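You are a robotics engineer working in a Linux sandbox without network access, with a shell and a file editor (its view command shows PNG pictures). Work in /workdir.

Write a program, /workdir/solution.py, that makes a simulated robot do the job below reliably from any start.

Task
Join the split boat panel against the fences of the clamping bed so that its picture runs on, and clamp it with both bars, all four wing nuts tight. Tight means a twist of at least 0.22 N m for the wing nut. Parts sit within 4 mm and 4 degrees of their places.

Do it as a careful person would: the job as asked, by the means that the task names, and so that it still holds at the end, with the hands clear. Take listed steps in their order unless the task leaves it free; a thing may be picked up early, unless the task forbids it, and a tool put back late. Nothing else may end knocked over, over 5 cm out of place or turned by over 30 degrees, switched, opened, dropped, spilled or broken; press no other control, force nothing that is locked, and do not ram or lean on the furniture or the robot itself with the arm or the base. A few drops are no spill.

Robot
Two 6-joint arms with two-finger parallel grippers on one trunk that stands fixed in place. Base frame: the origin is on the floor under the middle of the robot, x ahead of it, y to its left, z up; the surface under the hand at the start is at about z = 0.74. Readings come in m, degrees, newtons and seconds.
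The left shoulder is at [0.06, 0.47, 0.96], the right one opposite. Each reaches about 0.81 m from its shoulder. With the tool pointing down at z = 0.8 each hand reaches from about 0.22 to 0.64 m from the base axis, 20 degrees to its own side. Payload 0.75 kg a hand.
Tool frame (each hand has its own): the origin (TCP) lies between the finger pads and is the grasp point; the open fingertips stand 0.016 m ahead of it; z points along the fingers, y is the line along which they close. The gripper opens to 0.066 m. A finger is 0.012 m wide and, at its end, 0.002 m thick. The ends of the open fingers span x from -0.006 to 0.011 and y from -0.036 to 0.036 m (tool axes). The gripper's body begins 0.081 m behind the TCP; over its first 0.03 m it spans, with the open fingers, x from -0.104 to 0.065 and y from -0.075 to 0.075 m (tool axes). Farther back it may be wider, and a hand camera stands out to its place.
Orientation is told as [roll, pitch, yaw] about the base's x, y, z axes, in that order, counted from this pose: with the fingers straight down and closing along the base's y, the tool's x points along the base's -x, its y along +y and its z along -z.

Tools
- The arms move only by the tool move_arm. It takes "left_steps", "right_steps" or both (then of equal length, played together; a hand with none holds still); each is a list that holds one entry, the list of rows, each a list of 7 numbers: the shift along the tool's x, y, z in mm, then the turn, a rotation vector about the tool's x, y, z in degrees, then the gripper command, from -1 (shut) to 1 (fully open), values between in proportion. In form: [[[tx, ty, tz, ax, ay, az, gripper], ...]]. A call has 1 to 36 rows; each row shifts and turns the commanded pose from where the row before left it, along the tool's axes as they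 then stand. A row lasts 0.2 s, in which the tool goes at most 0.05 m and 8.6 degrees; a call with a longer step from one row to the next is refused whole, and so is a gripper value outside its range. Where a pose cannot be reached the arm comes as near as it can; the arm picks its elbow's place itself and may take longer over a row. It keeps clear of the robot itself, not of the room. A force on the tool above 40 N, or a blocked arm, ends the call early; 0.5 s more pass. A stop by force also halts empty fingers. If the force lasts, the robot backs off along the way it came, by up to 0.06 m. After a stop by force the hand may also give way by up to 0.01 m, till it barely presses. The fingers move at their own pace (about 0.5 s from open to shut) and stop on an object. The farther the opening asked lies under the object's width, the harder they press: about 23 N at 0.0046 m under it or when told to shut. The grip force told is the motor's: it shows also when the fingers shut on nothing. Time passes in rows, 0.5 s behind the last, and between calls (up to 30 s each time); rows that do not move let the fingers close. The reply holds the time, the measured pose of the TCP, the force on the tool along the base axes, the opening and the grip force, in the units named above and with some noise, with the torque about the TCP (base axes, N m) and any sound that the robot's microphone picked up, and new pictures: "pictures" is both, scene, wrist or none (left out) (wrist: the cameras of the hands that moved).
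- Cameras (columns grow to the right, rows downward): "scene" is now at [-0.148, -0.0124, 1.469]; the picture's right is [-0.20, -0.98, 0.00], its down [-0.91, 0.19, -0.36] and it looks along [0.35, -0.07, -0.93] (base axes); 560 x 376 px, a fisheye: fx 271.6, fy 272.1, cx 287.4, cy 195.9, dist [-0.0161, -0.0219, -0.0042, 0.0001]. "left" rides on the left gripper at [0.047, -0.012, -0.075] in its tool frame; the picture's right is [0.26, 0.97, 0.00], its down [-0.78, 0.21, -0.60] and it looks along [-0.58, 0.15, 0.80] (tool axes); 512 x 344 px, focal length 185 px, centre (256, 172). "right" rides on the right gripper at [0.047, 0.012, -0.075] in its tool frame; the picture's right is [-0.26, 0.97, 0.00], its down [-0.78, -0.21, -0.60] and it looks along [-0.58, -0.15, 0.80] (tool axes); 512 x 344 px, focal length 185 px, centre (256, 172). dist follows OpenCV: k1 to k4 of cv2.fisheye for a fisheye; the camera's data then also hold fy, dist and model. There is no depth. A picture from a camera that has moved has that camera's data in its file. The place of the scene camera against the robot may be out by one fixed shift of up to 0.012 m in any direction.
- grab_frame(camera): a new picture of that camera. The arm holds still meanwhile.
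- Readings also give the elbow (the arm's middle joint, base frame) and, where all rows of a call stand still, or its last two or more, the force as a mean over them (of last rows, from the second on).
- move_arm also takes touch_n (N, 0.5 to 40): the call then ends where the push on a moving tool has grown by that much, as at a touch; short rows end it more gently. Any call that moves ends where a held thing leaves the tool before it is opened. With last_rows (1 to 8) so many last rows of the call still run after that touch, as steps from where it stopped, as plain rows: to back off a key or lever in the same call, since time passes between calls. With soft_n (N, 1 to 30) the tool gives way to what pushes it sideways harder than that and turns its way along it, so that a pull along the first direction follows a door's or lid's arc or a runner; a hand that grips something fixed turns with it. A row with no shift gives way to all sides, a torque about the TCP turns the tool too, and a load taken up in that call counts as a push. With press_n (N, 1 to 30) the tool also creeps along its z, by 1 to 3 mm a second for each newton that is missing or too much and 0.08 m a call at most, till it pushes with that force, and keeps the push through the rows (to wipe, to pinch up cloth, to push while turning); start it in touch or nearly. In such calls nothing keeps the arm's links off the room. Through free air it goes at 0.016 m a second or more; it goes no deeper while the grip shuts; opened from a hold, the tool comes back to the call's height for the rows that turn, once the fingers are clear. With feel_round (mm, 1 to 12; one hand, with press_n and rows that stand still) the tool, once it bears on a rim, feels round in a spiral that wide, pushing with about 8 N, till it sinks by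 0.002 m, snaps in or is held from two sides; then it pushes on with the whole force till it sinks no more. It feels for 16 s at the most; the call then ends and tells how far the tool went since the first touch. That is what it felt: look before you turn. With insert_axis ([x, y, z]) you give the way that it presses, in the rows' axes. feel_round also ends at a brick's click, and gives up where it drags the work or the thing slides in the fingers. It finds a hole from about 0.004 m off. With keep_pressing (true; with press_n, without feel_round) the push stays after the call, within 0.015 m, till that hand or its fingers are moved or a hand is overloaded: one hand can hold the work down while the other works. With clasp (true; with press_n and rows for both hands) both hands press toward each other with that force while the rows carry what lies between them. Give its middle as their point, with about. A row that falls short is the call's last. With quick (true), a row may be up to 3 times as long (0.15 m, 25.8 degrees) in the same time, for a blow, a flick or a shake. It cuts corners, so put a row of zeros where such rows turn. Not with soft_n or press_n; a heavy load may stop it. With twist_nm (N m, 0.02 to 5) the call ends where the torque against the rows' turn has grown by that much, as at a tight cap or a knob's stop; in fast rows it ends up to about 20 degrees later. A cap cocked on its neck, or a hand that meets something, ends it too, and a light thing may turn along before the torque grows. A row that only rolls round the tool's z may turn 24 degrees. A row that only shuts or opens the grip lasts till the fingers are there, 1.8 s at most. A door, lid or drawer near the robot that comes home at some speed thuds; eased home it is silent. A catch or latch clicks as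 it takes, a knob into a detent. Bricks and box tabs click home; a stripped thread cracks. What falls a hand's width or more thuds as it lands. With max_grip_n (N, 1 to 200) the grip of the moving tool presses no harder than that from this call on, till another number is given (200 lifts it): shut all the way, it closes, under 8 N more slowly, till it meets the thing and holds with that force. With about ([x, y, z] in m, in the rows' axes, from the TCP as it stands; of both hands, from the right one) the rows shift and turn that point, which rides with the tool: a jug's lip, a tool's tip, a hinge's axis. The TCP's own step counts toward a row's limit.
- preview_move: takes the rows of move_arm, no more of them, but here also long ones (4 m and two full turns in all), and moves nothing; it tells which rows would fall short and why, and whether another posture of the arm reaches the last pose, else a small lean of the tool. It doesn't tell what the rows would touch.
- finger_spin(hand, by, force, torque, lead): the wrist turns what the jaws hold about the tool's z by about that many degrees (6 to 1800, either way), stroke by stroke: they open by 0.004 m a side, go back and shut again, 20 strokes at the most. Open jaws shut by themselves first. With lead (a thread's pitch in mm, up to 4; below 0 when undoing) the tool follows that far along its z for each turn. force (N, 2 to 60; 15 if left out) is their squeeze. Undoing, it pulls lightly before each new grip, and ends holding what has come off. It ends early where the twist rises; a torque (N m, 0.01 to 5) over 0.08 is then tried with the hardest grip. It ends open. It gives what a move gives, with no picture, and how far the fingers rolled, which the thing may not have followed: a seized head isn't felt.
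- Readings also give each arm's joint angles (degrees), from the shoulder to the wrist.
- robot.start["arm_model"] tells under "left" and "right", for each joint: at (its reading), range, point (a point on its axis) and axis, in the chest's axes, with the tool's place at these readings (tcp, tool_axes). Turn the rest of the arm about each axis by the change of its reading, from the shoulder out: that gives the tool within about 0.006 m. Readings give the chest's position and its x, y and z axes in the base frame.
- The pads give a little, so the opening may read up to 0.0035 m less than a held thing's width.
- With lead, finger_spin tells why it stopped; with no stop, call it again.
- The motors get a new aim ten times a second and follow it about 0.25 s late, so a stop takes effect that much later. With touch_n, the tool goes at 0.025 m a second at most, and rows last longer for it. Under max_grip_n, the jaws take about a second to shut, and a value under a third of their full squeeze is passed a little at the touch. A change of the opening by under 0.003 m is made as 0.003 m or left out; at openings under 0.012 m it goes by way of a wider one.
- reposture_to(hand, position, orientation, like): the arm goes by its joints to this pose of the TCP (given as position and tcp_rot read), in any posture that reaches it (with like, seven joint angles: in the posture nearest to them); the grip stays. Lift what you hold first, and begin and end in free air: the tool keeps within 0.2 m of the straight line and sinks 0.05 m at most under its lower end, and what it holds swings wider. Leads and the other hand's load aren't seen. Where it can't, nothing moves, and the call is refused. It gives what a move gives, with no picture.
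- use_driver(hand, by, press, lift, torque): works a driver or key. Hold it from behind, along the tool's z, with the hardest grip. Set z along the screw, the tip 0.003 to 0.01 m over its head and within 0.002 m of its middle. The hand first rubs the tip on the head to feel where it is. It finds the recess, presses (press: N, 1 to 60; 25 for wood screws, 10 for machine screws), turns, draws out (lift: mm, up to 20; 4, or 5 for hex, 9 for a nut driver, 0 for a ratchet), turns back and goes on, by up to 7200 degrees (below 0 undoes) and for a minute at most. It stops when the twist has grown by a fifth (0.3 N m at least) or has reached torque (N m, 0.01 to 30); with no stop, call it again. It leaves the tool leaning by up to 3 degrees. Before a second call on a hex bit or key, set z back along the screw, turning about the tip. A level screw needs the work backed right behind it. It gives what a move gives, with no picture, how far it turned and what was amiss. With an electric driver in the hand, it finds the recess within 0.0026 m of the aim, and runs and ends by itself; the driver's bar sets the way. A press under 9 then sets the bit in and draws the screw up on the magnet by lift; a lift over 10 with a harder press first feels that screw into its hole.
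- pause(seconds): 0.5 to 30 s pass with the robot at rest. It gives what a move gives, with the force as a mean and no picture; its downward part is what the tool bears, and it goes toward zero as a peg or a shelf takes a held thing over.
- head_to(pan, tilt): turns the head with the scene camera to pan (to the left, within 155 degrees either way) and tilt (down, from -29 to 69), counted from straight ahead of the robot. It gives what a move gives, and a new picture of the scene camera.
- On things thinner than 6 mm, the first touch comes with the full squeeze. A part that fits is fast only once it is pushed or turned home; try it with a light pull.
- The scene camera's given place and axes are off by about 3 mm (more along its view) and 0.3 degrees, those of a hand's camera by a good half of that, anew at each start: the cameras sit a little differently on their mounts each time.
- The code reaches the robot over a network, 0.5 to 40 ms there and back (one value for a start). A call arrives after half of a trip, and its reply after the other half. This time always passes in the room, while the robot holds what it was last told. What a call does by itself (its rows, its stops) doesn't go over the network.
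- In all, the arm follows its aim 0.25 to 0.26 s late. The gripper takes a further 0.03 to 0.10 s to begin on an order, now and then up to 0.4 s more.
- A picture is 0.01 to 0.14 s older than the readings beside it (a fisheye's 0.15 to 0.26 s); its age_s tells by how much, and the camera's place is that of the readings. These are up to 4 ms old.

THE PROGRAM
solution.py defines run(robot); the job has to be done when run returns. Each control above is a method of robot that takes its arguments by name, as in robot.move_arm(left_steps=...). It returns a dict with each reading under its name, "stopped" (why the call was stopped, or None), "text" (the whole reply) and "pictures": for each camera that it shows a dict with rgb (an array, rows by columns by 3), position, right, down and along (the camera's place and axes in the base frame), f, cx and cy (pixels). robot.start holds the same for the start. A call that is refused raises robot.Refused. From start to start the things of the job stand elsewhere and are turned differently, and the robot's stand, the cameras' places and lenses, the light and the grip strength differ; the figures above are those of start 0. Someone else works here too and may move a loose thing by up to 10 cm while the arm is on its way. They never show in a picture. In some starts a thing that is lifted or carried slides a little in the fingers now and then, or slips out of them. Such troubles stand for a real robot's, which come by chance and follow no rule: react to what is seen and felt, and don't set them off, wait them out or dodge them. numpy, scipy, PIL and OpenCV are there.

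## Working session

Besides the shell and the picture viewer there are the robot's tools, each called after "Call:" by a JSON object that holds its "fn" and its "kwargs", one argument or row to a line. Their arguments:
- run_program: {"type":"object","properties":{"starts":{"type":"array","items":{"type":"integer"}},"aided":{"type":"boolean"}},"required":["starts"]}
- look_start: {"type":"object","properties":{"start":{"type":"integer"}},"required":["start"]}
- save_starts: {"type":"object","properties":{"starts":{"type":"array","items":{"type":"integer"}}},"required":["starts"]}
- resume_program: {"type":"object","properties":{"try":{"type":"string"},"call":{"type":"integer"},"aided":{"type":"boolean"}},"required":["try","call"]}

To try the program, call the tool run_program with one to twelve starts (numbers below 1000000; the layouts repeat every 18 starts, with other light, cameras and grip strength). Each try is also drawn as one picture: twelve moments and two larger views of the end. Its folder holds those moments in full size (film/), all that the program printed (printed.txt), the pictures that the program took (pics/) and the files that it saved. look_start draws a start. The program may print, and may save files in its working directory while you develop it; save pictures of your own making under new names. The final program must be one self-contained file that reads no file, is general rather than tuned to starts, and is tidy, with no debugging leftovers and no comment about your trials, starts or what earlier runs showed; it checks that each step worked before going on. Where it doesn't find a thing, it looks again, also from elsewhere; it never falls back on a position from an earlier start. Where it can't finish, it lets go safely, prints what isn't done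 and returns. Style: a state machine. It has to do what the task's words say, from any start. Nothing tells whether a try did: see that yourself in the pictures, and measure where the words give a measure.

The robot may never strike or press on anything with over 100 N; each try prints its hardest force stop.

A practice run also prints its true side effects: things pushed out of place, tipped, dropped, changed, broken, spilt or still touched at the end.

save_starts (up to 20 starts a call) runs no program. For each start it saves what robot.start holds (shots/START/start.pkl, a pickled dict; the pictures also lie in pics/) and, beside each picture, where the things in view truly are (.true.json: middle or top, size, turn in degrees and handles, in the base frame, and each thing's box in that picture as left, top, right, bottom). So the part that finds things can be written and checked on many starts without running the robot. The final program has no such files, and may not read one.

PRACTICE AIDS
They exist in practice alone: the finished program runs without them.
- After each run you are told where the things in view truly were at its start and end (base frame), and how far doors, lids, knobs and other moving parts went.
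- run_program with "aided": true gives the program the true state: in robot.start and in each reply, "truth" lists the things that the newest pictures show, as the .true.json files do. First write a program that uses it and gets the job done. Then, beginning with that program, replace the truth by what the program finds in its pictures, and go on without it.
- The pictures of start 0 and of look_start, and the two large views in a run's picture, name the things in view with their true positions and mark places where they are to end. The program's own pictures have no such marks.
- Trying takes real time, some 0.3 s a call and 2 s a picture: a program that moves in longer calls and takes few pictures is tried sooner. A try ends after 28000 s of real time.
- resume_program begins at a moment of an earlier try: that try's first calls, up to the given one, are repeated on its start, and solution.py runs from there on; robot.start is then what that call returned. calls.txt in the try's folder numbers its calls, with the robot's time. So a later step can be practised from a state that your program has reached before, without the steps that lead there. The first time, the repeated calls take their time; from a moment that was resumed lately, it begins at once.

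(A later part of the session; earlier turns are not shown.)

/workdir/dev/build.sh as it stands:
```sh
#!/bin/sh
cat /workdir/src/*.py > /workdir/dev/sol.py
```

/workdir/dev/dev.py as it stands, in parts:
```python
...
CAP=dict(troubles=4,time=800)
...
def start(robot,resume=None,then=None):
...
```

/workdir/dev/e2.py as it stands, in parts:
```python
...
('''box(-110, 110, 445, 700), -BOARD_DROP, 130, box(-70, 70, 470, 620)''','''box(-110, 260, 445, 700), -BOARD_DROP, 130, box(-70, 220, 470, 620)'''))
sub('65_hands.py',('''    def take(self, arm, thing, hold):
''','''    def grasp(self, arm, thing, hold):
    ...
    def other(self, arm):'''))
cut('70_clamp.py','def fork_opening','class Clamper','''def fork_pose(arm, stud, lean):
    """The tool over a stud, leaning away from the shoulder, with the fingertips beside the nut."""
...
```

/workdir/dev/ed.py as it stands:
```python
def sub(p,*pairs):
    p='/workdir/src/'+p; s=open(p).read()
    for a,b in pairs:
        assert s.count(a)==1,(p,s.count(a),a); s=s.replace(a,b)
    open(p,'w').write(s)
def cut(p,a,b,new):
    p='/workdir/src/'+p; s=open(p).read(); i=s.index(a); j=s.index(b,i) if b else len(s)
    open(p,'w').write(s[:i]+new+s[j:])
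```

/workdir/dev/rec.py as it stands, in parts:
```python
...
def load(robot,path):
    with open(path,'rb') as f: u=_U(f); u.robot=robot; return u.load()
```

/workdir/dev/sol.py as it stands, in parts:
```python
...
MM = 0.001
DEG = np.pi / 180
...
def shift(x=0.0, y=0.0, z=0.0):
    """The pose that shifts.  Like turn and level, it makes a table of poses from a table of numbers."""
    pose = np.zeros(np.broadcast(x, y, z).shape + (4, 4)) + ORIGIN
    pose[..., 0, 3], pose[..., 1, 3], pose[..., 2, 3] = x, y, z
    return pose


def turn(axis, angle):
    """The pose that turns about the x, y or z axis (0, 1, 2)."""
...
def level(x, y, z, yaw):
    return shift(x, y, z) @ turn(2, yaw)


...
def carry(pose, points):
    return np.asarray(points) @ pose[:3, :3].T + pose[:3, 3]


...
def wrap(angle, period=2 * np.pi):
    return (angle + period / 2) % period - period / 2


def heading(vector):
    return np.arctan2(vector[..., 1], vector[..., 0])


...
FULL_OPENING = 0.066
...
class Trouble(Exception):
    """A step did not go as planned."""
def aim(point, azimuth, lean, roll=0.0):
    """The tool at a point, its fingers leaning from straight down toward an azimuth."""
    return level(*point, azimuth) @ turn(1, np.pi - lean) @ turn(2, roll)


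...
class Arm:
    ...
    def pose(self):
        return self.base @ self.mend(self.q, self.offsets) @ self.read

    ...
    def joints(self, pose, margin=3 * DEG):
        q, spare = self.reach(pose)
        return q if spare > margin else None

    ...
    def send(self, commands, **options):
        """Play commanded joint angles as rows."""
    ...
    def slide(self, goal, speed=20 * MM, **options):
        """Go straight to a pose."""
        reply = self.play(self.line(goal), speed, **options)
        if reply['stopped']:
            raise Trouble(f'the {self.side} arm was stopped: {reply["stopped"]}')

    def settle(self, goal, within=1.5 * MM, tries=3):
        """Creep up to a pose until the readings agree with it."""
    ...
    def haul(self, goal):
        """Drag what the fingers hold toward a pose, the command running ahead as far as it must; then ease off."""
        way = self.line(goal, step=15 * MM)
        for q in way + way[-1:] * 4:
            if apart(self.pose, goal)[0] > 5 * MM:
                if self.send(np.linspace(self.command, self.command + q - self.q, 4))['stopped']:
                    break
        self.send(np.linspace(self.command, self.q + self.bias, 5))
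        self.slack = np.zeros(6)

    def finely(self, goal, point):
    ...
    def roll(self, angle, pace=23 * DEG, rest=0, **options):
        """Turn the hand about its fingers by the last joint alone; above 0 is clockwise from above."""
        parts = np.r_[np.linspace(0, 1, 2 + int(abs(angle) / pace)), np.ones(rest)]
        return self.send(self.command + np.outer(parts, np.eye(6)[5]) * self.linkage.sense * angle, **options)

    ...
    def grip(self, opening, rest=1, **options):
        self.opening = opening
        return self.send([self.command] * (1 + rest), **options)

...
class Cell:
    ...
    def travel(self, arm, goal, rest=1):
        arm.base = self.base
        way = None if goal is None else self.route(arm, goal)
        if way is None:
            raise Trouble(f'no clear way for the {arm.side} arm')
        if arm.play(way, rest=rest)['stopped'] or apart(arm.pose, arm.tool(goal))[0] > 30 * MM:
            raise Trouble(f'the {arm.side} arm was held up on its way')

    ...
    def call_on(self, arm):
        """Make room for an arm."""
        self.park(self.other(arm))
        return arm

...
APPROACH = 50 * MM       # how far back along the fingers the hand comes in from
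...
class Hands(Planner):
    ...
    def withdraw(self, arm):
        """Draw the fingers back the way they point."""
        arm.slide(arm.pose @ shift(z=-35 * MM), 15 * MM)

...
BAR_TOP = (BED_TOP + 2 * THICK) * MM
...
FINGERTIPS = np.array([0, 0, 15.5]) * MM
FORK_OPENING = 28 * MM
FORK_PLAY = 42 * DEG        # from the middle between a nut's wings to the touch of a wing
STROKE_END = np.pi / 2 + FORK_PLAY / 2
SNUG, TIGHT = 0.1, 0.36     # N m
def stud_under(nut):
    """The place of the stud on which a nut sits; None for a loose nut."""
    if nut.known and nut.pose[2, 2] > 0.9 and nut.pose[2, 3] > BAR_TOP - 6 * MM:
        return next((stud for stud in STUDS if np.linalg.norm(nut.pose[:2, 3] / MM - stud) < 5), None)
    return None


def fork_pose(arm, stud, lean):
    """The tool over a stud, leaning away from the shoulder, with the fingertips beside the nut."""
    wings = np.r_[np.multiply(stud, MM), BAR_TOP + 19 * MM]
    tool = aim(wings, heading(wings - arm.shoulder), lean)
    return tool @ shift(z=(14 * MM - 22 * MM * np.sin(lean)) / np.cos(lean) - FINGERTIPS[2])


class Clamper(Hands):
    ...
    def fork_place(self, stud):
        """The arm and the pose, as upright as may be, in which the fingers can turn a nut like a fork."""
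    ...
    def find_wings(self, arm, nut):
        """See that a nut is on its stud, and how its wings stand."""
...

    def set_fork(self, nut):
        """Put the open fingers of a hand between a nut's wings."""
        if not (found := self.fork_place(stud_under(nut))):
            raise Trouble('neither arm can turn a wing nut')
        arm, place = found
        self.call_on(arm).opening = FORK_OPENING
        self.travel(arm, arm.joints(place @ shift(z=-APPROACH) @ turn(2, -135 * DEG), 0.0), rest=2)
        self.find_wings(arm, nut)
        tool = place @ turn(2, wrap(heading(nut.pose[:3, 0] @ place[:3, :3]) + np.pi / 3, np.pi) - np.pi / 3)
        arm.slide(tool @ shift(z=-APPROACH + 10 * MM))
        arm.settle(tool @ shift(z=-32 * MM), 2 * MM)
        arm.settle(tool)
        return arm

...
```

```bash
cd /workdir; cat runs/028_start41/out.txt | cut -c1-220
```

```text
 339     0 plan wing nut (-151.7,192.6,-0.8|90.1/2.1) 5.1 r w18 18>20 (-55.0,115.0,69.0|60.0/0.0)
 339     0 plan wing nut (-151.7,192.6,-0.8|90.1/2.1) 5.1 r w18 18>20 (-55.0,115.0,69.0|60.0/0.0)
 342   563   track wing nut (-153.0,192.4,0.4|90.4/1.8) s0.84 n108  TRUE (-151,1,12|3/0) (-152,193,12|90/0) (-84,-362,9|-177/90)
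 343   564     settle [ 0.82 -0.21 -0.72] 0.4
 344   565     settle [-0.23 -0.33 -0.4 ] 0.3
 348   570   register [-1.95 -0.84 -0.28  0.01  0.11 -0.01] s0.71 n163
 348   570   grip change [ 2.06 -0.15 -1.27 -0.08 -0.98  1.79] s0.74 n87 w 17.2 (-57.4,114.7,95.8|58.6/2.0)  TRUE (-151,1,12|3/0) (-58,115,106|60/2) (-84,-362,9|-177/90)
 350   573     settle [-0.47  0.96 -1.43] 0.3
 351   573   register [-0.01 -0.31 -0.34  0.02 -0.04 -0.02] s0.74 n157
 351   573   grip change [ 0.17 -0.02  0.   -0.09  0.17 -0.  ] s0.45 n58 w 17.2 (-55.6,116.2,73.9|60.3/0.3)  TRUE (-151,1,12|3/0) (-56,116,84|62/0) (-84,-362,9|-177/90)
 355   577     aimed [-0.06 -0.37  0.55]
 356   578     dip from [-54.6  115.51  73.41] asked 63.0 got [-54.5  114.54  69.1 ] F [-10.8 -10.9   2.9] w 17.2
 357   581     guide asked (-54.5,114.5,66.1|0.0/0.6) got (-55.0,116.0,69.0|0.1/0.2) F [-15.2 -18.9   2.2] tw 0.01
 358   582     dip from [-55.01 116.02  68.99] asked 76.0 got [-55.44 115.69  68.86] F [  2.    2.6 -10.1] w 17.2
 359   583     dip from [-55.44 115.69  68.86] asked 69.0 got [-55.44 115.69  68.86] F [  2.5   1.4 -10.2] w 17.2
 359   583   let go (-55.4,115.7,68.9|-0.1/0.3)
 361   585 plan wing nut (-150.4,-0.7,0.0|0.0/0.0) 4.2 r w18 0>0 (-55.0,-115.0,69.0|45.0/0.0)
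 361   585 plan wing nut (-83.0,-374.5,10.9|-176.5/97.3) 10.9 r w42 27>46 (-80.0,-330.0,3.8|-90.0/24.0) ; r w18 0>0 (-55.0,-115.0,69.0|45.0/0.0)
 361   585 plan wing nut (100.9,-384.7,9.3|-147.5/82.8) inf 
 365   594 identify win(-150.5,2.0,0.6|2.3/0.7)
 365   594 plan wing nut (-83.0,-374.5,10.9|-176.5/97.3) 10.9 r w42 27>46 (-80.0,-330.0,3.8|-90.0/24.0) ; r w18 0>0 (-55.0,-115.0,69.0|45.0/0.0)
 365   594 plan wing nut (100.9,-384.7,9.3|-147.5/82.8) inf 
 369   603 identify win(-80.7,-374.8,10.4|-176.6/90.0)
 369   603 plan wing nut (-80.7,-374.8,10.4|-176.6/90.0) 10.6 r w42 30>35 (-80.0,-330.0,3.8|-90.0/24.0) ; r w18 0>0 (-55.0,-115.0,69.0|45.0/0.0)
 369   603 plan wing nut (100.9,-384.7,9.3|-147.5/82.8) inf 
 369   603 plan wing nut (-80.7,-374.8,10.4|-176.6/90.0) 10.6 r w42 30>35 (-80.0,-330.0,3.8|-90.0/24.0) ; r w18 0>0 (-55.0,-115.0,69.0|45.0/0.0)
 371   611   track wing nut (-80.0,-373.2,10.3|-176.4/90.6) s0.81 n106  TRUE (-151,1,12|3/0) (106,-394,9|28/90) (-55,115,79|2/0) (-84,-362,9|-177/90)
 372   612     settle [1.48 0.4  0.65] 0.4
 374   614     settle [1.44 0.01 0.46] 0.2
 378   621   register [ 0.29 -1.07 -0.96 -0.17 -0.04  0.1 ] s0.73 n93
 378   621   grip change [ 0.74  0.31  0.23 -0.11  1.59  1.55] s0.86 n117 w 40.8 (-84.2,-331.3,32.8|-91.5/22.1)  TRUE (-151,1,12|3/0) (-55,115,79|2/0) (-90,-332,42|-92/23)
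 379   622     settle [-0.43 -0.62  0.83] 0.3
 381   624     settle [ 0.29  0.72 -1.34] 0.1
 382   625   let go (-78.9,-329.6,5.9|-90.1/24.2)
 384   627 plan wing nut (-78.9,-329.6,0.0|-90.0/0.0) 4.3 r w18 0>0 (-55.0,-115.0,69.0|45.0/0.0)
 384   627 plan wing nut (100.9,-384.7,9.3|-147.5/82.8) inf 
 388   633 identify win(-76.2,-330.1,0.7|89.7/0.6)
 388   633 plan wing nut (-76.2,-330.1,0.7|89.7/0.6) 4.3 r w18 0>0 (-55.0,-115.0,69.0|-135.0/0.0)
 388   633 plan wing nut (100.9,-384.7,9.3|-147.5/82.8) inf 
 388   633 plan wing nut (-76.2,-330.1,0.7|89.7/0.6) 4.3 r w18 0>0 (-55.0,-115.0,69.0|-135.0/0.0)
 390   639   track wing nut (-75.5,-329.8,1.6|90.1/0.5) s0.96 n133  TRUE (-151,1,12|3/0) (-55,115,79|2/0) (-78,-331,12|-90/0)
 391   641     settle [0.23 0.66 0.08] 0.1
 392   642     settle [0.68 0.39 0.5 ] 0.1
 396   648   register [0.5  0.48 0.01 0.07 0.07 0.15] s0.68 n232
 396   648   grip change [-0.42  0.12 -0.62  0.52  0.54  0.27] s0.71 n90 w 17.2 (-54.3,-116.7,92.3|-136.2/1.7)  TRUE (-151,1,12|3/0) (-55,115,79|2/0) (-54,-117,103|44/1)
 397   650     settle [0.68 0.3  0.72] 0.4
 398   650   register [-0.18 -0.12  0.07 -0.02  0.07 -0.01] s0.69 n220
 398   650   grip change [ 0.19 -0.03 -0.    0.34 -0.13  0.06] s0.75 n98 w 17.2 (-54.2,-114.8,75.5|-134.8/0.6)  TRUE (-151,1,12|3/0) (-55,115,79|2/0) (-54,-115,86|46/0)
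 402   654     aimed [ 0.07  0.46 -0.2 ]
 403   655     dip from [ -53.15 -114.14   74.28] asked 63.0 got [ -54.72 -114.54   68.67] F [-4.9 -2.3  8.2] w 17.2
 404   657     guide asked (-54.7,-114.5,65.7|165.0/0.2) got (-54.7,-115.0,67.8|165.5/0.3) F [12.5  7.9 -1. ] tw 0.12
 405   659     dip from [ -54.66 -114.98   67.76] asked 74.8 got [ -54.68 -114.92   67.61] F [15.   9.2 -8.4] w 17.2
 406   660     dip from [ -54.68 -114.92   67.61] asked 67.8 got [ -54.68 -114.92   67.61] F [15.   8.6 -7.4] w 17.2
 406   660   let go (-54.7,-114.9,67.6|165.4/0.5)
 410   668   register [ 0.52  0.58  0.4   0.07 -0.02 -0.03] s0.69 n173
 410   668   wings (-55.1,115.3,67.4|1.2/0.1) s0.55 n71 lean 5 right  TRUE (-150,1,12|3/0) (-55,115,79|1/0) (-55,-115,79|-14/0)
 412   670     settle [-0.39  0.1   0.16] 0.4
 413   671     settle [-0.56 -0.07 -0.16] 0.3
 414   674     roll 250 -> 110.2 lead 0.7 tw 0.05 [-52.76 115.41  66.08] w 27.4
 415   676     roll -221 -> -109.2 lead -1.1 tw -0.01 [-55.23 117.77  65.66] w 56.3
 417   680     roll 221 -> 110.0 lead 0.6 tw 0.05 [-55.18 116.35  64.47] w 27.8
 418   682     roll -221 -> -108.9 lead -1.5 tw -0.19 [-61.71 120.79  62.48] w 56.3
 420   686     roll 221 -> 110.6 lead 0.2 tw 0.04 [-54.25 116.09  63.91] w 25.6
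 421   689     roll -222 -> -109.3 lead -1.5 tw -0.17 [-61.21 120.8   62.49] w 56.0
 423   692     roll 221 -> 109.8 lead 0.7 tw 0.07 [-54.04 116.32  62.93] w 28.2
 424   695     roll -221 -> -109.2 lead -1.2 tw -0.02 [-53.71 116.08  62.63] w 56.2
   # 426 stopped in row 10 (right hand): the torque grew by the amount asked; the commanded pose is now the measured one ['stopped in row 10 (right hand): the torque grew by the amount asked; the commanded pose is now th
 426   699     roll 221 -> 65.3 lead 0.0 tw -0.20 [-45.45 106.75  62.75] w 37.6
 427   700     roll 3 -> 66.2 lead 2.1 tw 0.05 [-45.53 106.47  62.57] w 37.6
 428   701     roll 3 -> 69.2 lead 2.1 tw 0.16 [-45.87 106.43  62.53] w 37.6
 429   702     roll -42 -> 29.2 lead 0.1 tw -0.18 [-45.71 111.86  63.83] w 37.6
 430   703 TURNED (-55, 115) 0.15
   # 431 stopped in row 5 (right hand): the force on the tool passed its limit at 40 N (the readings are from after the stop); the commanded pose is now the measured one ['stops so far: 1, the hardest at 40 N', 'stopped 
Trouble: the right arm was held up on its way.
 431   704 recover s0.55 n71
Trouble: the right arm cannot go that way.
 431   704 recover s0.55 n71
Trouble: the right arm cannot go that way.
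 431   704 recover s0.55 n71
Trouble: the right arm cannot go that way.
 431   704 recover s0.55 n71
Traceback (most recent call last):
  File "/workdir/dev/rec.py", line 21, in recorded
    try: yield r
         ^^^^^^^
  File "/workdir/dev/dev.py", line 69, in start
    (then or (lambda j:j.run(j.choose)))(job)
    ~~~~~~~~~~~~~~~~~~~~~~~~~~~~~~~~~~~~^^^^^
  File "solution.py", line 7, in then
    job.run(job.choose)
    ~~~~~~~^^^^^^^^^^^^
  File "/workdir/dev/sol.py", line 1892, in run
    state = state()
  File "/workdir/dev/dev.py", line 11, in g
    if before: before(s,*a,**k)
               ~~~~~~^^^^^^^^^^
  File "/workdir/dev/dev.py", line 47, in rec
    if LAST['troubles']>CAP['troubles']: raise RuntimeError('dev cap')
                                         ^^^^^^^^^^^^^^^^^^^^^^^^^^^^^
RuntimeError: dev cap
real 402 cpu 17
```

View /workdir/runs/028_start41/film.png

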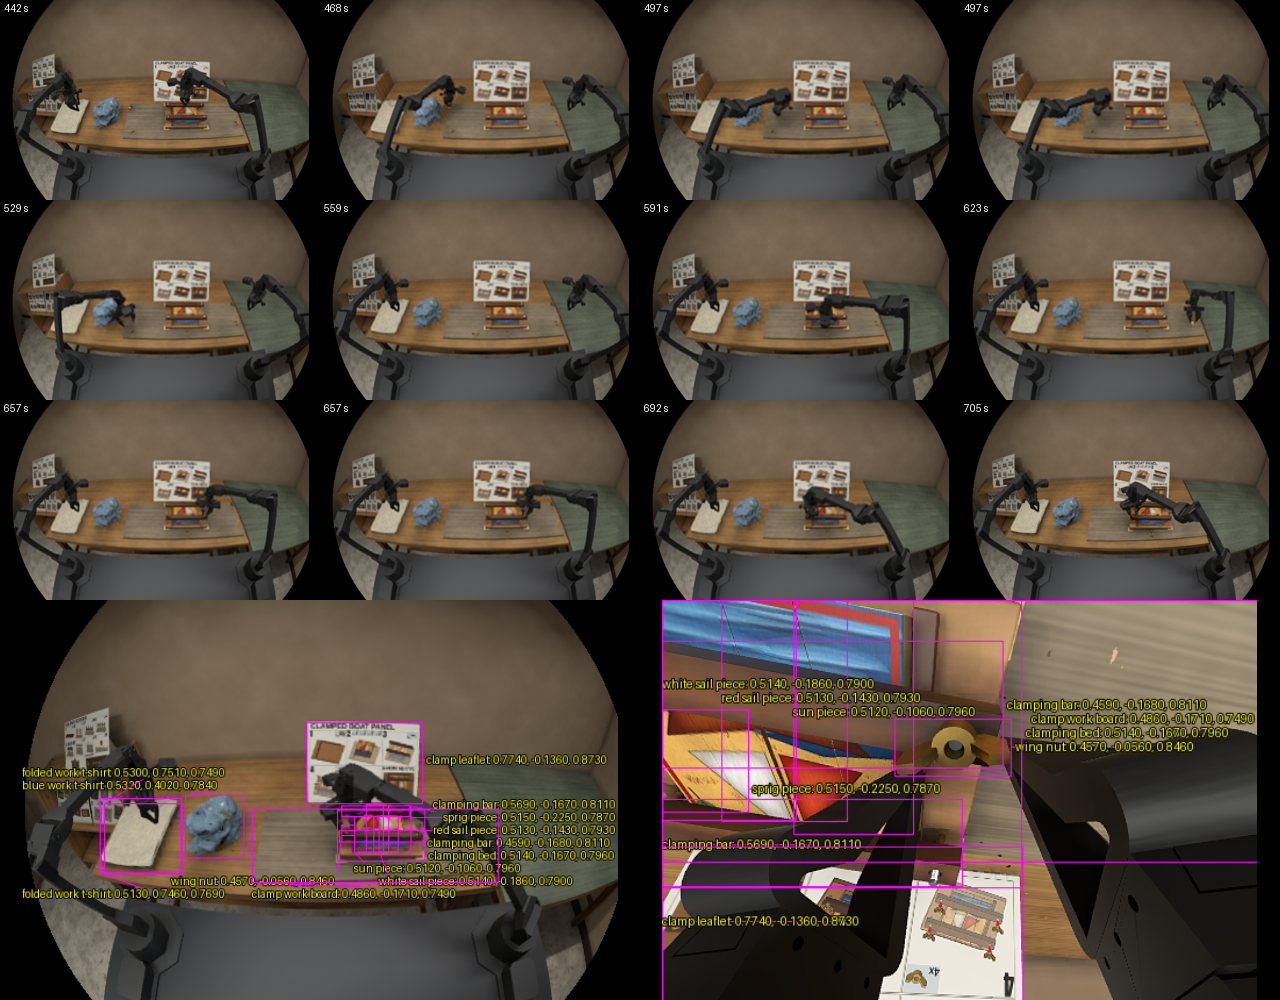

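```bash
cd /workdir/dev; cat > q4.py <<'EOF'
import pickle,sys,numpy as np
for run in sys.argv[1:]:
    _,log,_=pickle.load(open('/workdir/runs/%s/log.pkl'%run,'rb')); last=None
    for n,name,kw,r in log:
        t=r.get('truth')
        if not t or name!='grab_frame': continue
        t=t['things'] if isinstance(t,dict) else t
        o=[(x['name'][-3:],tuple(np.round(np.array(x['centre'])*1000).astype(int).tolist()),round(x['yaw'])) for x in t if x['name'] in('clamping bed','clamp work board')]
        if len(o)==2 and o!=last: print(run,n,o); last=o
EOF
python3 q4.py 024_start41 025_start41 026_start41 027_start41 028_start41 2>&1 | tail -30; cat ../src/20_things.py | sed -n 1,142p
```

```text
024_start41 361 [('bed', (520, -145, 786), -89), ('ard', (491, -145, 749), -90)]
025_start41 361 [('bed', (520, -145, 786), -89), ('ard', (491, -145, 749), -90)]
026_start41 361 [('bed', (520, -145, 786), -89), ('ard', (491, -145, 749), -90)]
026_start41 370 [('bed', (520, -146, 786), -90), ('ard', (491, -145, 749), -90)]
026_start41 376 [('bed', (521, -146, 786), -90), ('ard', (491, -145, 749), -90)]
026_start41 378 [('bed', (520, -146, 786), -90), ('ard', (491, -145, 749), -90)]
026_start41 384 [('bed', (506, -159, 786), -89), ('ard', (476, -159, 749), -89)]
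026_start41 386 [('bed', (506, -157, 786), -88), ('ard', (476, -158, 749), -89)]
026_start41 388 [('bed', (500, -156, 786), -88), ('ard', (471, -158, 749), -88)]
026_start41 390 [('bed', (500, -156, 786), -88), ('ard', (471, -157, 749), -88)]
026_start41 392 [('bed', (500, -155, 786), -88), ('ard', (471, -157, 749), -88)]
026_start41 396 [('bed', (500, -154, 786), -88), ('ard', (472, -156, 749), -88)]
027_start41 361 [('bed', (520, -145, 786), -89), ('ard', (491, -145, 749), -90)]
027_start41 377 [('bed', (521, -144, 786), -90), ('ard', (491, -145, 749), -90)]
027_start41 392 [('bed', (522, -145, 786), -90), ('ard', (493, -144, 749), -90)]
027_start41 397 [('bed', (518, -145, 786), -89), ('ard', (489, -145, 749), -89)]
027_start41 402 [('bed', (525, -134, 786), -89), ('ard', (494, -135, 749), -89)]
028_start41 342 [('ard', (494, -145, 749), -90), ('bed', (524, -144, 786), -90)]
028_start41 348 [('bed', (524, -144, 786), -90), ('ard', (494, -145, 749), -90)]
028_start41 363 [('ard', (494, -145, 749), -90), ('bed', (524, -144, 786), -90)]
028_start41 396 [('bed', (524, -144, 786), -90), ('ard', (494, -145, 749), -90)]
028_start41 410 [('bed', (523, -144, 786), -90), ('ard', (494, -145, 749), -90)]
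# -------------------------------------------------------------------------------------- things
# The bed's frame lies under its middle, on the work board; x points away from the robot.
# Every loose thing has its frame at its middle, a wing nut at the middle of its bearing face.

TABLE_WOOD, TABLE_GREEN = (146, 107, 64), (78, 82, 69)
BOARD_GREY = (112, 100, 84)
BED_WOOD, BED_SIDE = (180, 132, 85), (85, 58, 32)
DARK_WOOD, DARK_SIDE = (112, 76, 58), (48, 30, 20)
BAR_WOOD, HOLE_BLACK = (110, 89, 82), (22, 15, 12)
BLOCK_WOOD, BLOCK_SIDE = (185, 155, 105), (90, 72, 45)
STEEL = (105, 88, 72)
BRASS, BRASS_SIDE, BRASS_HOLE = (220, 170, 68), (105, 76, 26), (45, 32, 10)
SKY, SEA, HULL = (192, 147, 77), (86, 122, 156), (158, 90, 63)
SAIL_RED, SAIL_WHITE, LEAF = (187, 71, 50), (195, 190, 178), (120, 122, 62)
BORDER, CUT_FACE = (154, 74, 59), (82, 66, 38)

BOARD_DROP = 12          # the work board's thickness
BED_TOP, FENCE_TOP, STUD_TOP = 20, 27, 69
NEAR, FAR = -55, 55      # the bars' places
STUDS = [(x, y) for x in (NEAR, FAR) for y in (115, -115)]
THICK = 20               # pieces and bars
BAR_WIDTH, BAR_LENGTH, HOLE_RADIUS = 26, 266, 4.8

# The panel as it lies against the fences: the cuts' y at its near and far ends, and its picture.
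PIECE_NAMES = ('sun piece', 'red sail piece', 'white sail piece', 'sprig piece')
CUTS = [(84.8, 84.8), (37.3, 51), (5.5, -3.5), (-44, -35.5), (-82, -82)]
PANEL_X = 1.2
PICTURE = [
    (SEA, [(-26, 86), (-21, 45), (-18.5, 35), (-26, 4), (-28, -3), (-33, -52), (-29, -86), (-96, -86), (-96, 86)]),
    (HULL, [(-25, 63), (-25, 43), (-30, 2), (-20, -41), (-15.5, -63), (-50, -38), (-50, 41)]),
    (SAIL_RED, [(-12, 59), (-14.5, 6.5), (59, 6)]),
    (SAIL_WHITE, [(-14.5, -3.5), (71, -3.5), (-5, -55.5)]),
    (BORDER, box(89.6, 93.3, -80.4, 83)), (BORDER, box(-93.3, -89.6, -80.4, 83)),
    (BORDER, box(-93, 93, 79.3, 83)), (BORDER, box(-93, 93, -80.4, -76.7)),
    (SAIL_RED, ring(68, 63, 12.5)),
    (LEAF, [(86, -40), (86, -52), (44, -76), (36, -70), (38, -62), (68, -43)]),
]


def paint_panel(grain=4):
    """A function that gives the picture's colour at points of the panel."""
    canvas = np.full((200 * grain, 200 * grain, 3), SKY, np.uint8)
    for colour, outline in PICTURE:
        corners = (np.array(outline, float)[:, ::-1] + 100) * grain - 0.5
        cv2.fillPoly(canvas, [np.round(corners * 16).astype(np.int32)], colour, shift=4)
    return lambda x, y: canvas[((x + 100) * grain).astype(int), ((y + 100) * grain).astype(int)]


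def make_piece(left, right, picture=paint_panel()):
    """The model of the strip between two cuts, and its place on the bed."""
    middle = (sum(left) + sum(right)) / 4
    outline = np.array([(-95, left[0]), (-95, right[0]), (95, right[1]), (95, left[1])]) - (0, middle)

    def paint(spots, colour):
        return np.where(spots[:, 2:] > 0, picture(spots[:, 0], spots[:, 1] + middle), colour)

    solid = Solid(slab(outline, -THICK / 2, THICK / 2), (165, 135, 80), CUT_FACE, paint=paint)
    lines = []
    for _, shape in PICTURE[:-2]:
        for a, b in zip(shape, np.roll(shape, -1, 0)):
            line = np.linspace(a, b, 2 + int(np.linalg.norm(b - a))) - (0, middle)
            line = line[solid.gap(np.c_[line, np.zeros(len(line))] * MM) < -2 * MM]
            if len(line) > 1:
                lines.append((line[[0, -1]], THICK / 2, Z))
    return Model([solid], lines), shift(PANEL_X * MM, middle * MM, (BED_TOP + THICK / 2) * MM)


def make_bar():
    def paint(spots, colour):
        return np.where(np.hypot(np.abs(spots[:, :1]) - 115, spots[:, 1:2]) < HOLE_RADIUS, HOLE_BLACK, colour)

    outline = box(-BAR_LENGTH / 2, BAR_LENGTH / 2, -BAR_WIDTH / 2, BAR_WIDTH / 2)
    rims = [(ring(x, 0, HOLE_RADIUS, 24)[np.arange(25) % 24], side * THICK / 2, side * Z)
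            for x in (-115, 115) for side in (-1, 1)]
    return Model([Solid(slab(outline, -THICK / 2, THICK / 2), BAR_WOOD, DARK_SIDE, paint=paint)], rims,
                 cues=np.diag(np.float32([0.6, 1, 1])))


def make_nut():
    def paint(spots, colour):
        return np.where(np.hypot(spots[:, :1], spots[:, 1:2]) < 4, BRASS_HOLE, colour)

    wing = np.array([(8, 1.6), (13, 3.2), (21, 12.4), (21, 24), (14, 24), (7.4, 12)])
    solids = [Solid(slab(ring(0, 0, 9.3, 20), 0, 11), BRASS, BRASS_SIDE, smooth=True, paint=paint)]
    solids += [Solid(carry(turn(0, np.pi / 2), slab(wing * (side, 1), -2.1, 2.1)), BRASS, BRASS_SIDE)
               for side in (-1, 1)]
    rims = [(ring(0, 0, 4, 16)[np.arange(17) % 16], z, normal) for z, normal in ((0, -Z), (11, Z))]
    return Model(solids, rims, spacing=0.5, mesh=4, cues=np.diag(np.float32([0.5, 0, 1.3])), shiny=True)


def make_bed():
    solids = [Solid(slab(box(-110, 110, -135, 135), 0, BED_TOP), BED_WOOD, BED_SIDE),
              Solid(slab(box(-100, 96.4, 85.2, 97.2), BED_TOP, FENCE_TOP), DARK_WOOD, DARK_SIDE),
              Solid(slab(box(96.4, 108.6, -104.4, 97.2), BED_TOP, FENCE_TOP), DARK_WOOD, DARK_SIDE)]
    solids += [Solid(slab(ring(x, y, 3.9, 12), BED_TOP, STUD_TOP), STEEL, STEEL, smooth=True) for x, y in STUDS]
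    return Model(solids, spacing=2)


def make_board():
    solids = [Solid(slab(box(-180, 120, -400, 400), -BOARD_DROP, 0), BOARD_GREY, (55, 48, 40))]
    for x, y in itertools.product((-1, 1), repeat=2):
        solids += [Solid(slab(box(110.5 * x, 121 * x, 111.5 * y, 146.3 * y), 0, 7), BLOCK_WOOD, BLOCK_SIDE),
                   Solid(slab(box(86 * x, 110.5 * x, 135.5 * y, 146.3 * y), 0, 7), BLOCK_WOOD, BLOCK_SIDE)]
    return Model(solids, spacing=2)


def make_finger(side):
    """A finger in the tool's frame, with the gripper shut."""
    def section(x0, x1, y0, y1):
        return box(x0, x1, y0 * side, y1 * side)

    levels = [(15.5, section(-1, 9, 0, 2)), (-33, section(-21, 16, 4, 23)), (-43, section(-24, 18, 5, 24)),
              (-50, section(-22, 29, 6, 24)), (-58, section(-20, 29, 6, 24)), (-66, section(-18, 22, 7, 24))]
    return Model([Solid(slab(back, low, high, front)) for (high, front), (low, back) in zip(levels, levels[1:])])


def make_palm():
    """The rest of the hand in the tool's frame: rail, the two cameras and the wrist."""
    return Model([Solid(slab(box(-27, 27, -72, 72), -108, -79)),
                  Solid(slab(box(27, 68, -24, 24), -98, -71)),
                  Solid(slab(box(-95, -27, -23, 23), -135, -96, box(-104, -60, -23, 23))),
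                  Solid(slab(box(-30, 30, -30, 30), -220, -108))], spacing=50, mesh=12)


def make_surrounds():
    """The table, and room left for what stands on it behind the board and to its left."""
    return Model([*TABLE.solids,
                  Solid(slab(box(138, 420, -265, 305), -BOARD_DROP, 260, box(215, 420, -265, 305))),
                  Solid(slab(box(-110, 260, 445, 700), -BOARD_DROP, 130, box(-70, 220, 470, 620)))], spacing=500)


PIECES = {name: make_piece(*cuts) for name, cuts in zip(PIECE_NAMES, zip(CUTS, CUTS[1:]))}
BAR, NUT, BED, BOARD = make_bar(), make_nut(), make_bed(), make_board()
BENCH = Model(BED.solids + BOARD.solids, spacing=2)
FINGERS, PALM = {side: make_finger(side) for side in (-1, 1)}, make_palm()
NUT_MIDDLE = np.array([0, 0, 9.5]) * MM
FOREARM = Model([Solid(slab(box(-35, 35, -35, 35), 0, 300))], spacing=50, mesh=25)
TABLE = Model([Solid(slab(box(-900, 900, -900, 900), -99, -BOARD_DROP))], spacing=500)
SURROUNDS = make_surrounds()
UNSEEN = Model([Solid(slab(box(-260, 220, -520, 520), 0, 75))], spacing=500)     # room for parts not yet found
```

```bash
cd /workdir/dev; cat > e.py <<'EOF'
from ed import *
sub('40_arm',("""        self.send(np.linspace(self.command, self.q + self.bias, 5))
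        self.slack = np.zeros(6)
""","""        self.ease(4)

    def ease(self, rows=1):
        \"\"\"Take the command to the middle of the dead bands, so that the arm stays put when it is shaken.\"\"\"
        self.send(np.linspace(self.command, self.q + self.bias, rows + 1))
        self.slack = np.zeros(6)
"""))
sub('70_clamp',("""    wings = np.r_[np.multiply(stud, MM), BAR_TOP + 19 * MM]
    tool = aim(wings, heading(wings - arm.shoulder), lean)
    return tool @ shift(z=(14 * MM - 22 * MM * np.sin(lean)) / np.cos(lean) - FINGERTIPS[2])
""","""    wings = np.r_[np.multiply(stud, MM), BAR_TOP + 19 * MM]
    tool = aim(wings, heading(wings - arm.shoulder), lean)
    return tool @ shift(z=min(8 * MM, 14 * MM - 26 * MM * np.sin(lean)) / np.cos(lean) - FINGERTIPS[2])
"""))
cut('70_clamp',"    def set_fork(self, nut):",None,'''    def set_fork(self, arm, place, nut):
        """Put the open fingers of a hand between a nut's wings."""
        self.call_on(arm).opening = FORK_OPENING
        self.travel(arm, arm.joints(place @ shift(z=-APPROACH) @ turn(2, -135 * DEG), 0.0), rest=2)
        self.find_wings(arm, nut)
        tool = place @ turn(2, wrap(heading(nut.pose[:3, 0] @ place[:3, :3]) + np.pi / 3, np.pi) - np.pi / 3)
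        arm.slide(tool @ shift(z=-APPROACH + 10 * MM))
        arm.settle(tool @ shift(z=-32 * MM), 2 * MM)
        arm.settle(tool)
        arm.ease()

    def regrip(self, arm, place):
        """Take the fingers back round the outside of a nut's wings, for the next stroke."""
        arm.opening = 56 * MM
        arm.roll(-STROKE_END - arm.rolled)
        drift = carry(arm.pose, FINGERTIPS) - carry(place, FINGERTIPS)
        if np.linalg.norm(drift) > 2.5 * MM:
            arm.settle(shift(*-drift) @ arm.pose)
            arm.ease()
        arm.grip(FORK_OPENING)
        if arm.width > FORK_OPENING + 4 * MM:
            raise Trouble('the fingers have closed on the wings of a nut')

    def turn_nut(self, nut, torque):
        """Turn a nut down stroke by stroke, till it takes that torque."""
        if not (found := self.fork_place(stud_under(nut))):
            raise Trouble('neither arm can turn a wing nut')
        arm, place = found
        self.set_fork(arm, place, nut)
        for stroke in range(18):
            idle = arm.twist
            pace = 23 * DEG if stroke < 9 and not nut.twist else 8 * DEG
            if arm.roll(STROKE_END - arm.rolled, pace, twist_nm=SNUG)['stopped']:
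                while arm.twist - idle < torque and arm.rolled < STROKE_END + 40 * DEG:
                    arm.roll(3 * DEG, rest=1)
                if arm.twist - idle >= torque:
                    nut.twist = arm.twist - idle
                    arm.roll(-FORK_PLAY)
                    nut.pose = level(*nut.pose[:2, 3], BAR_TOP, heading(arm.pose[:3, 1]) + np.pi / 2)
                    return self.withdraw(arm)
            self.regrip(arm, place)
        raise Trouble('a wing nut does not come tight')

''')
sub('65_hands',('''        """Draw the fingers back the way they point."""
''','''        """Draw the empty fingers back the way they point."""
        if arm.width > arm.opening + 3 * MM:
            arm.grip(min(arm.width + 12 * MM, FULL_OPENING))
'''))
EOF
python3 e.py && sh build.sh; cat ed.py; ls ../runs/028_start41
```

```text
def sub(p,*pairs):
    p='/workdir/src/'+p; s=open(p).read()
    for a,b in pairs:
        assert s.count(a)==1,(p,s.count(a),a); s=s.replace(a,b)
    open(p,'w').write(s)
def cut(p,a,b,new):
    p='/workdir/src/'+p; s=open(p).read(); i=s.index(a); j=s.index(b,i) if b else len(s)
    open(p,'w').write(s[:i]+new+s[j:])
c339.ck
c361.ck
c365.ck
c369.ck
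c384.ck
c388.ck
c408.ck
c430.ck
calls.txt
film
film.png
log.pkl
out.txt
pics
printed.txt
solution.pyTraceback (most recent call last):
  File "/workdir/dev/e.py", line 2, in <module>
    sub('40_arm',("""        self.send(np.linspace(self.command, self.q + self.bias, 5))
    ~~~^^^^^^^^^^^^^^^^^^^^^^^^^^^^^^^^^^^^^^^^^^^^^^^^^^^^^^^^^^^^^^^^^^^^^^^^^^^^^^^^^
            self.slack = np.zeros(6)
            ^^^^^^^^^^^^^^^^^^^^^^^^
    ...<5 lines>...
            self.slack = np.zeros(6)
            ^^^^^^^^^^^^^^^^^^^^^^^^
    """))
    ^^^^^
  File "/workdir/dev/ed.py", line 2, in sub
    p='/workdir/src/'+p; s=open(p).read()
                           ~~~~^^^
FileNotFoundError: [Errno 2] No such file or directory: '/workdir/src/40_arm'
```

```bash
cd /workdir/dev; sed -i "s#p='/workdir/src/'+p;#p='/workdir/src/'+p.replace('.py','')+'.py';#" ed.py; python3 e.py && sh build.sh; cd ..; cat > solution.py <<'EOF'
import sys; sys.path.insert(0,'/workdir/dev')
import dev
from dev import *
def run(robot):
    dev.CAP.update(troubles=2,time=800)
    dev.start(robot,resume=('028_start41',408))
EOF
tail -3 runs/028_start41/calls.txt | cut -c1-200
```

```text
429 701.9 s move_arm
430 703.0 s move_arm
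431 704.5 s move_arm
```

Call:
{"fn": "resume_program", "kwargs": {
  "try": "028_start41",
  "call": 408,
  "aided": true
}}

```text
start 41: the program ran to its end; ended at 1365 s after 479 calls; force stops 0; side effects: none; picture: runs/029_start41/film.png
truly, at the start (base frame, m): sun piece middle [0.528, -0.433, 0.762], turned -90.0 degrees; red sail piece middle [0.528, 0.066, 0.762], turned -90.0 degrees; white sail piece middle [0.528, -0.35, 0.762], turned -90.0 degrees; sprig piece middle [0.528, 0.152, 0.762], turned -90.0 degrees; clamping bar middle [0.368, 0.015, 0.762], turned -90.0 degrees; clamping bar middle [0.368, -0.305, 0.762], turned -90.0 degrees; wing nut middle [0.592, 0.239, 0.761], turned -5.0 degrees; wing nut middle [0.393, 0.198, 0.761], turned 128.0 degrees; wing nut middle [0.44, -0.506, 0.761], turned -177.0 degrees; clamping bed middle [0.523, -0.145, 0.786], turned -90.0 degrees; clamp work board middle [0.493, -0.145, 0.749], turned -90.0 degrees; blue work t-shirt middle [0.532, 0.402, 0.784], its own corners (two of the hem, then the upper outer ends) [[0.626, 0.41, 0.744], [0.522, 0.383, 0.742], [0.613, 0.531, 0.752], [0.601, 0.343, 0.741]], the middle of its top edge [0.422, 0.434, 0.744], 12% lying open
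truly, at the end (base frame, m): sun piece middle [0.522, -0.09, 0.782], turned -92.0 degrees; red sail piece middle [0.521, -0.127, 0.782], turned -92.0 degrees; white sail piece middle [0.52, -0.17, 0.782], turned -92.0 degrees; sprig piece middle [0.518, -0.209, 0.782], turned -92.0 degrees; clamping bar middle [0.464, -0.149, 0.804], turned 88.0 degrees; clamping bar middle [0.575, -0.151, 0.802], turned 87.0 degrees; wing nut middle [0.579, -0.037, 0.824], turned -39.0 degrees; wing nut middle [0.571, -0.267, 0.825], turned -59.0 degrees; wing nut middle [0.47, -0.033, 0.823], turned -172.0 degrees; wing nut middle [0.461, -0.263, 0.829], turned -37.0 degrees; blue work t-shirt middle [0.532, 0.402, 0.784], its own corners (two of the hem, then the upper outer ends) [[0.626, 0.41, 0.744], [0.522, 0.383, 0.742], [0.613, 0.531, 0.752], [0.601, 0.343, 0.741]], the middle of its top edge [0.422, 0.434, 0.744], 12% lying open; folded work t-shirt middle [0.513, 0.746, 0.769], turned -89.0 degrees; folded work t-shirt middle [0.53, 0.751, 0.749], turned -91.0 degrees; clamp work board middle [0.49, -0.149, 0.749], turned -92.0 degrees; clamping bed middle [0.52, -0.15, 0.786], turned -92.0 degrees
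```

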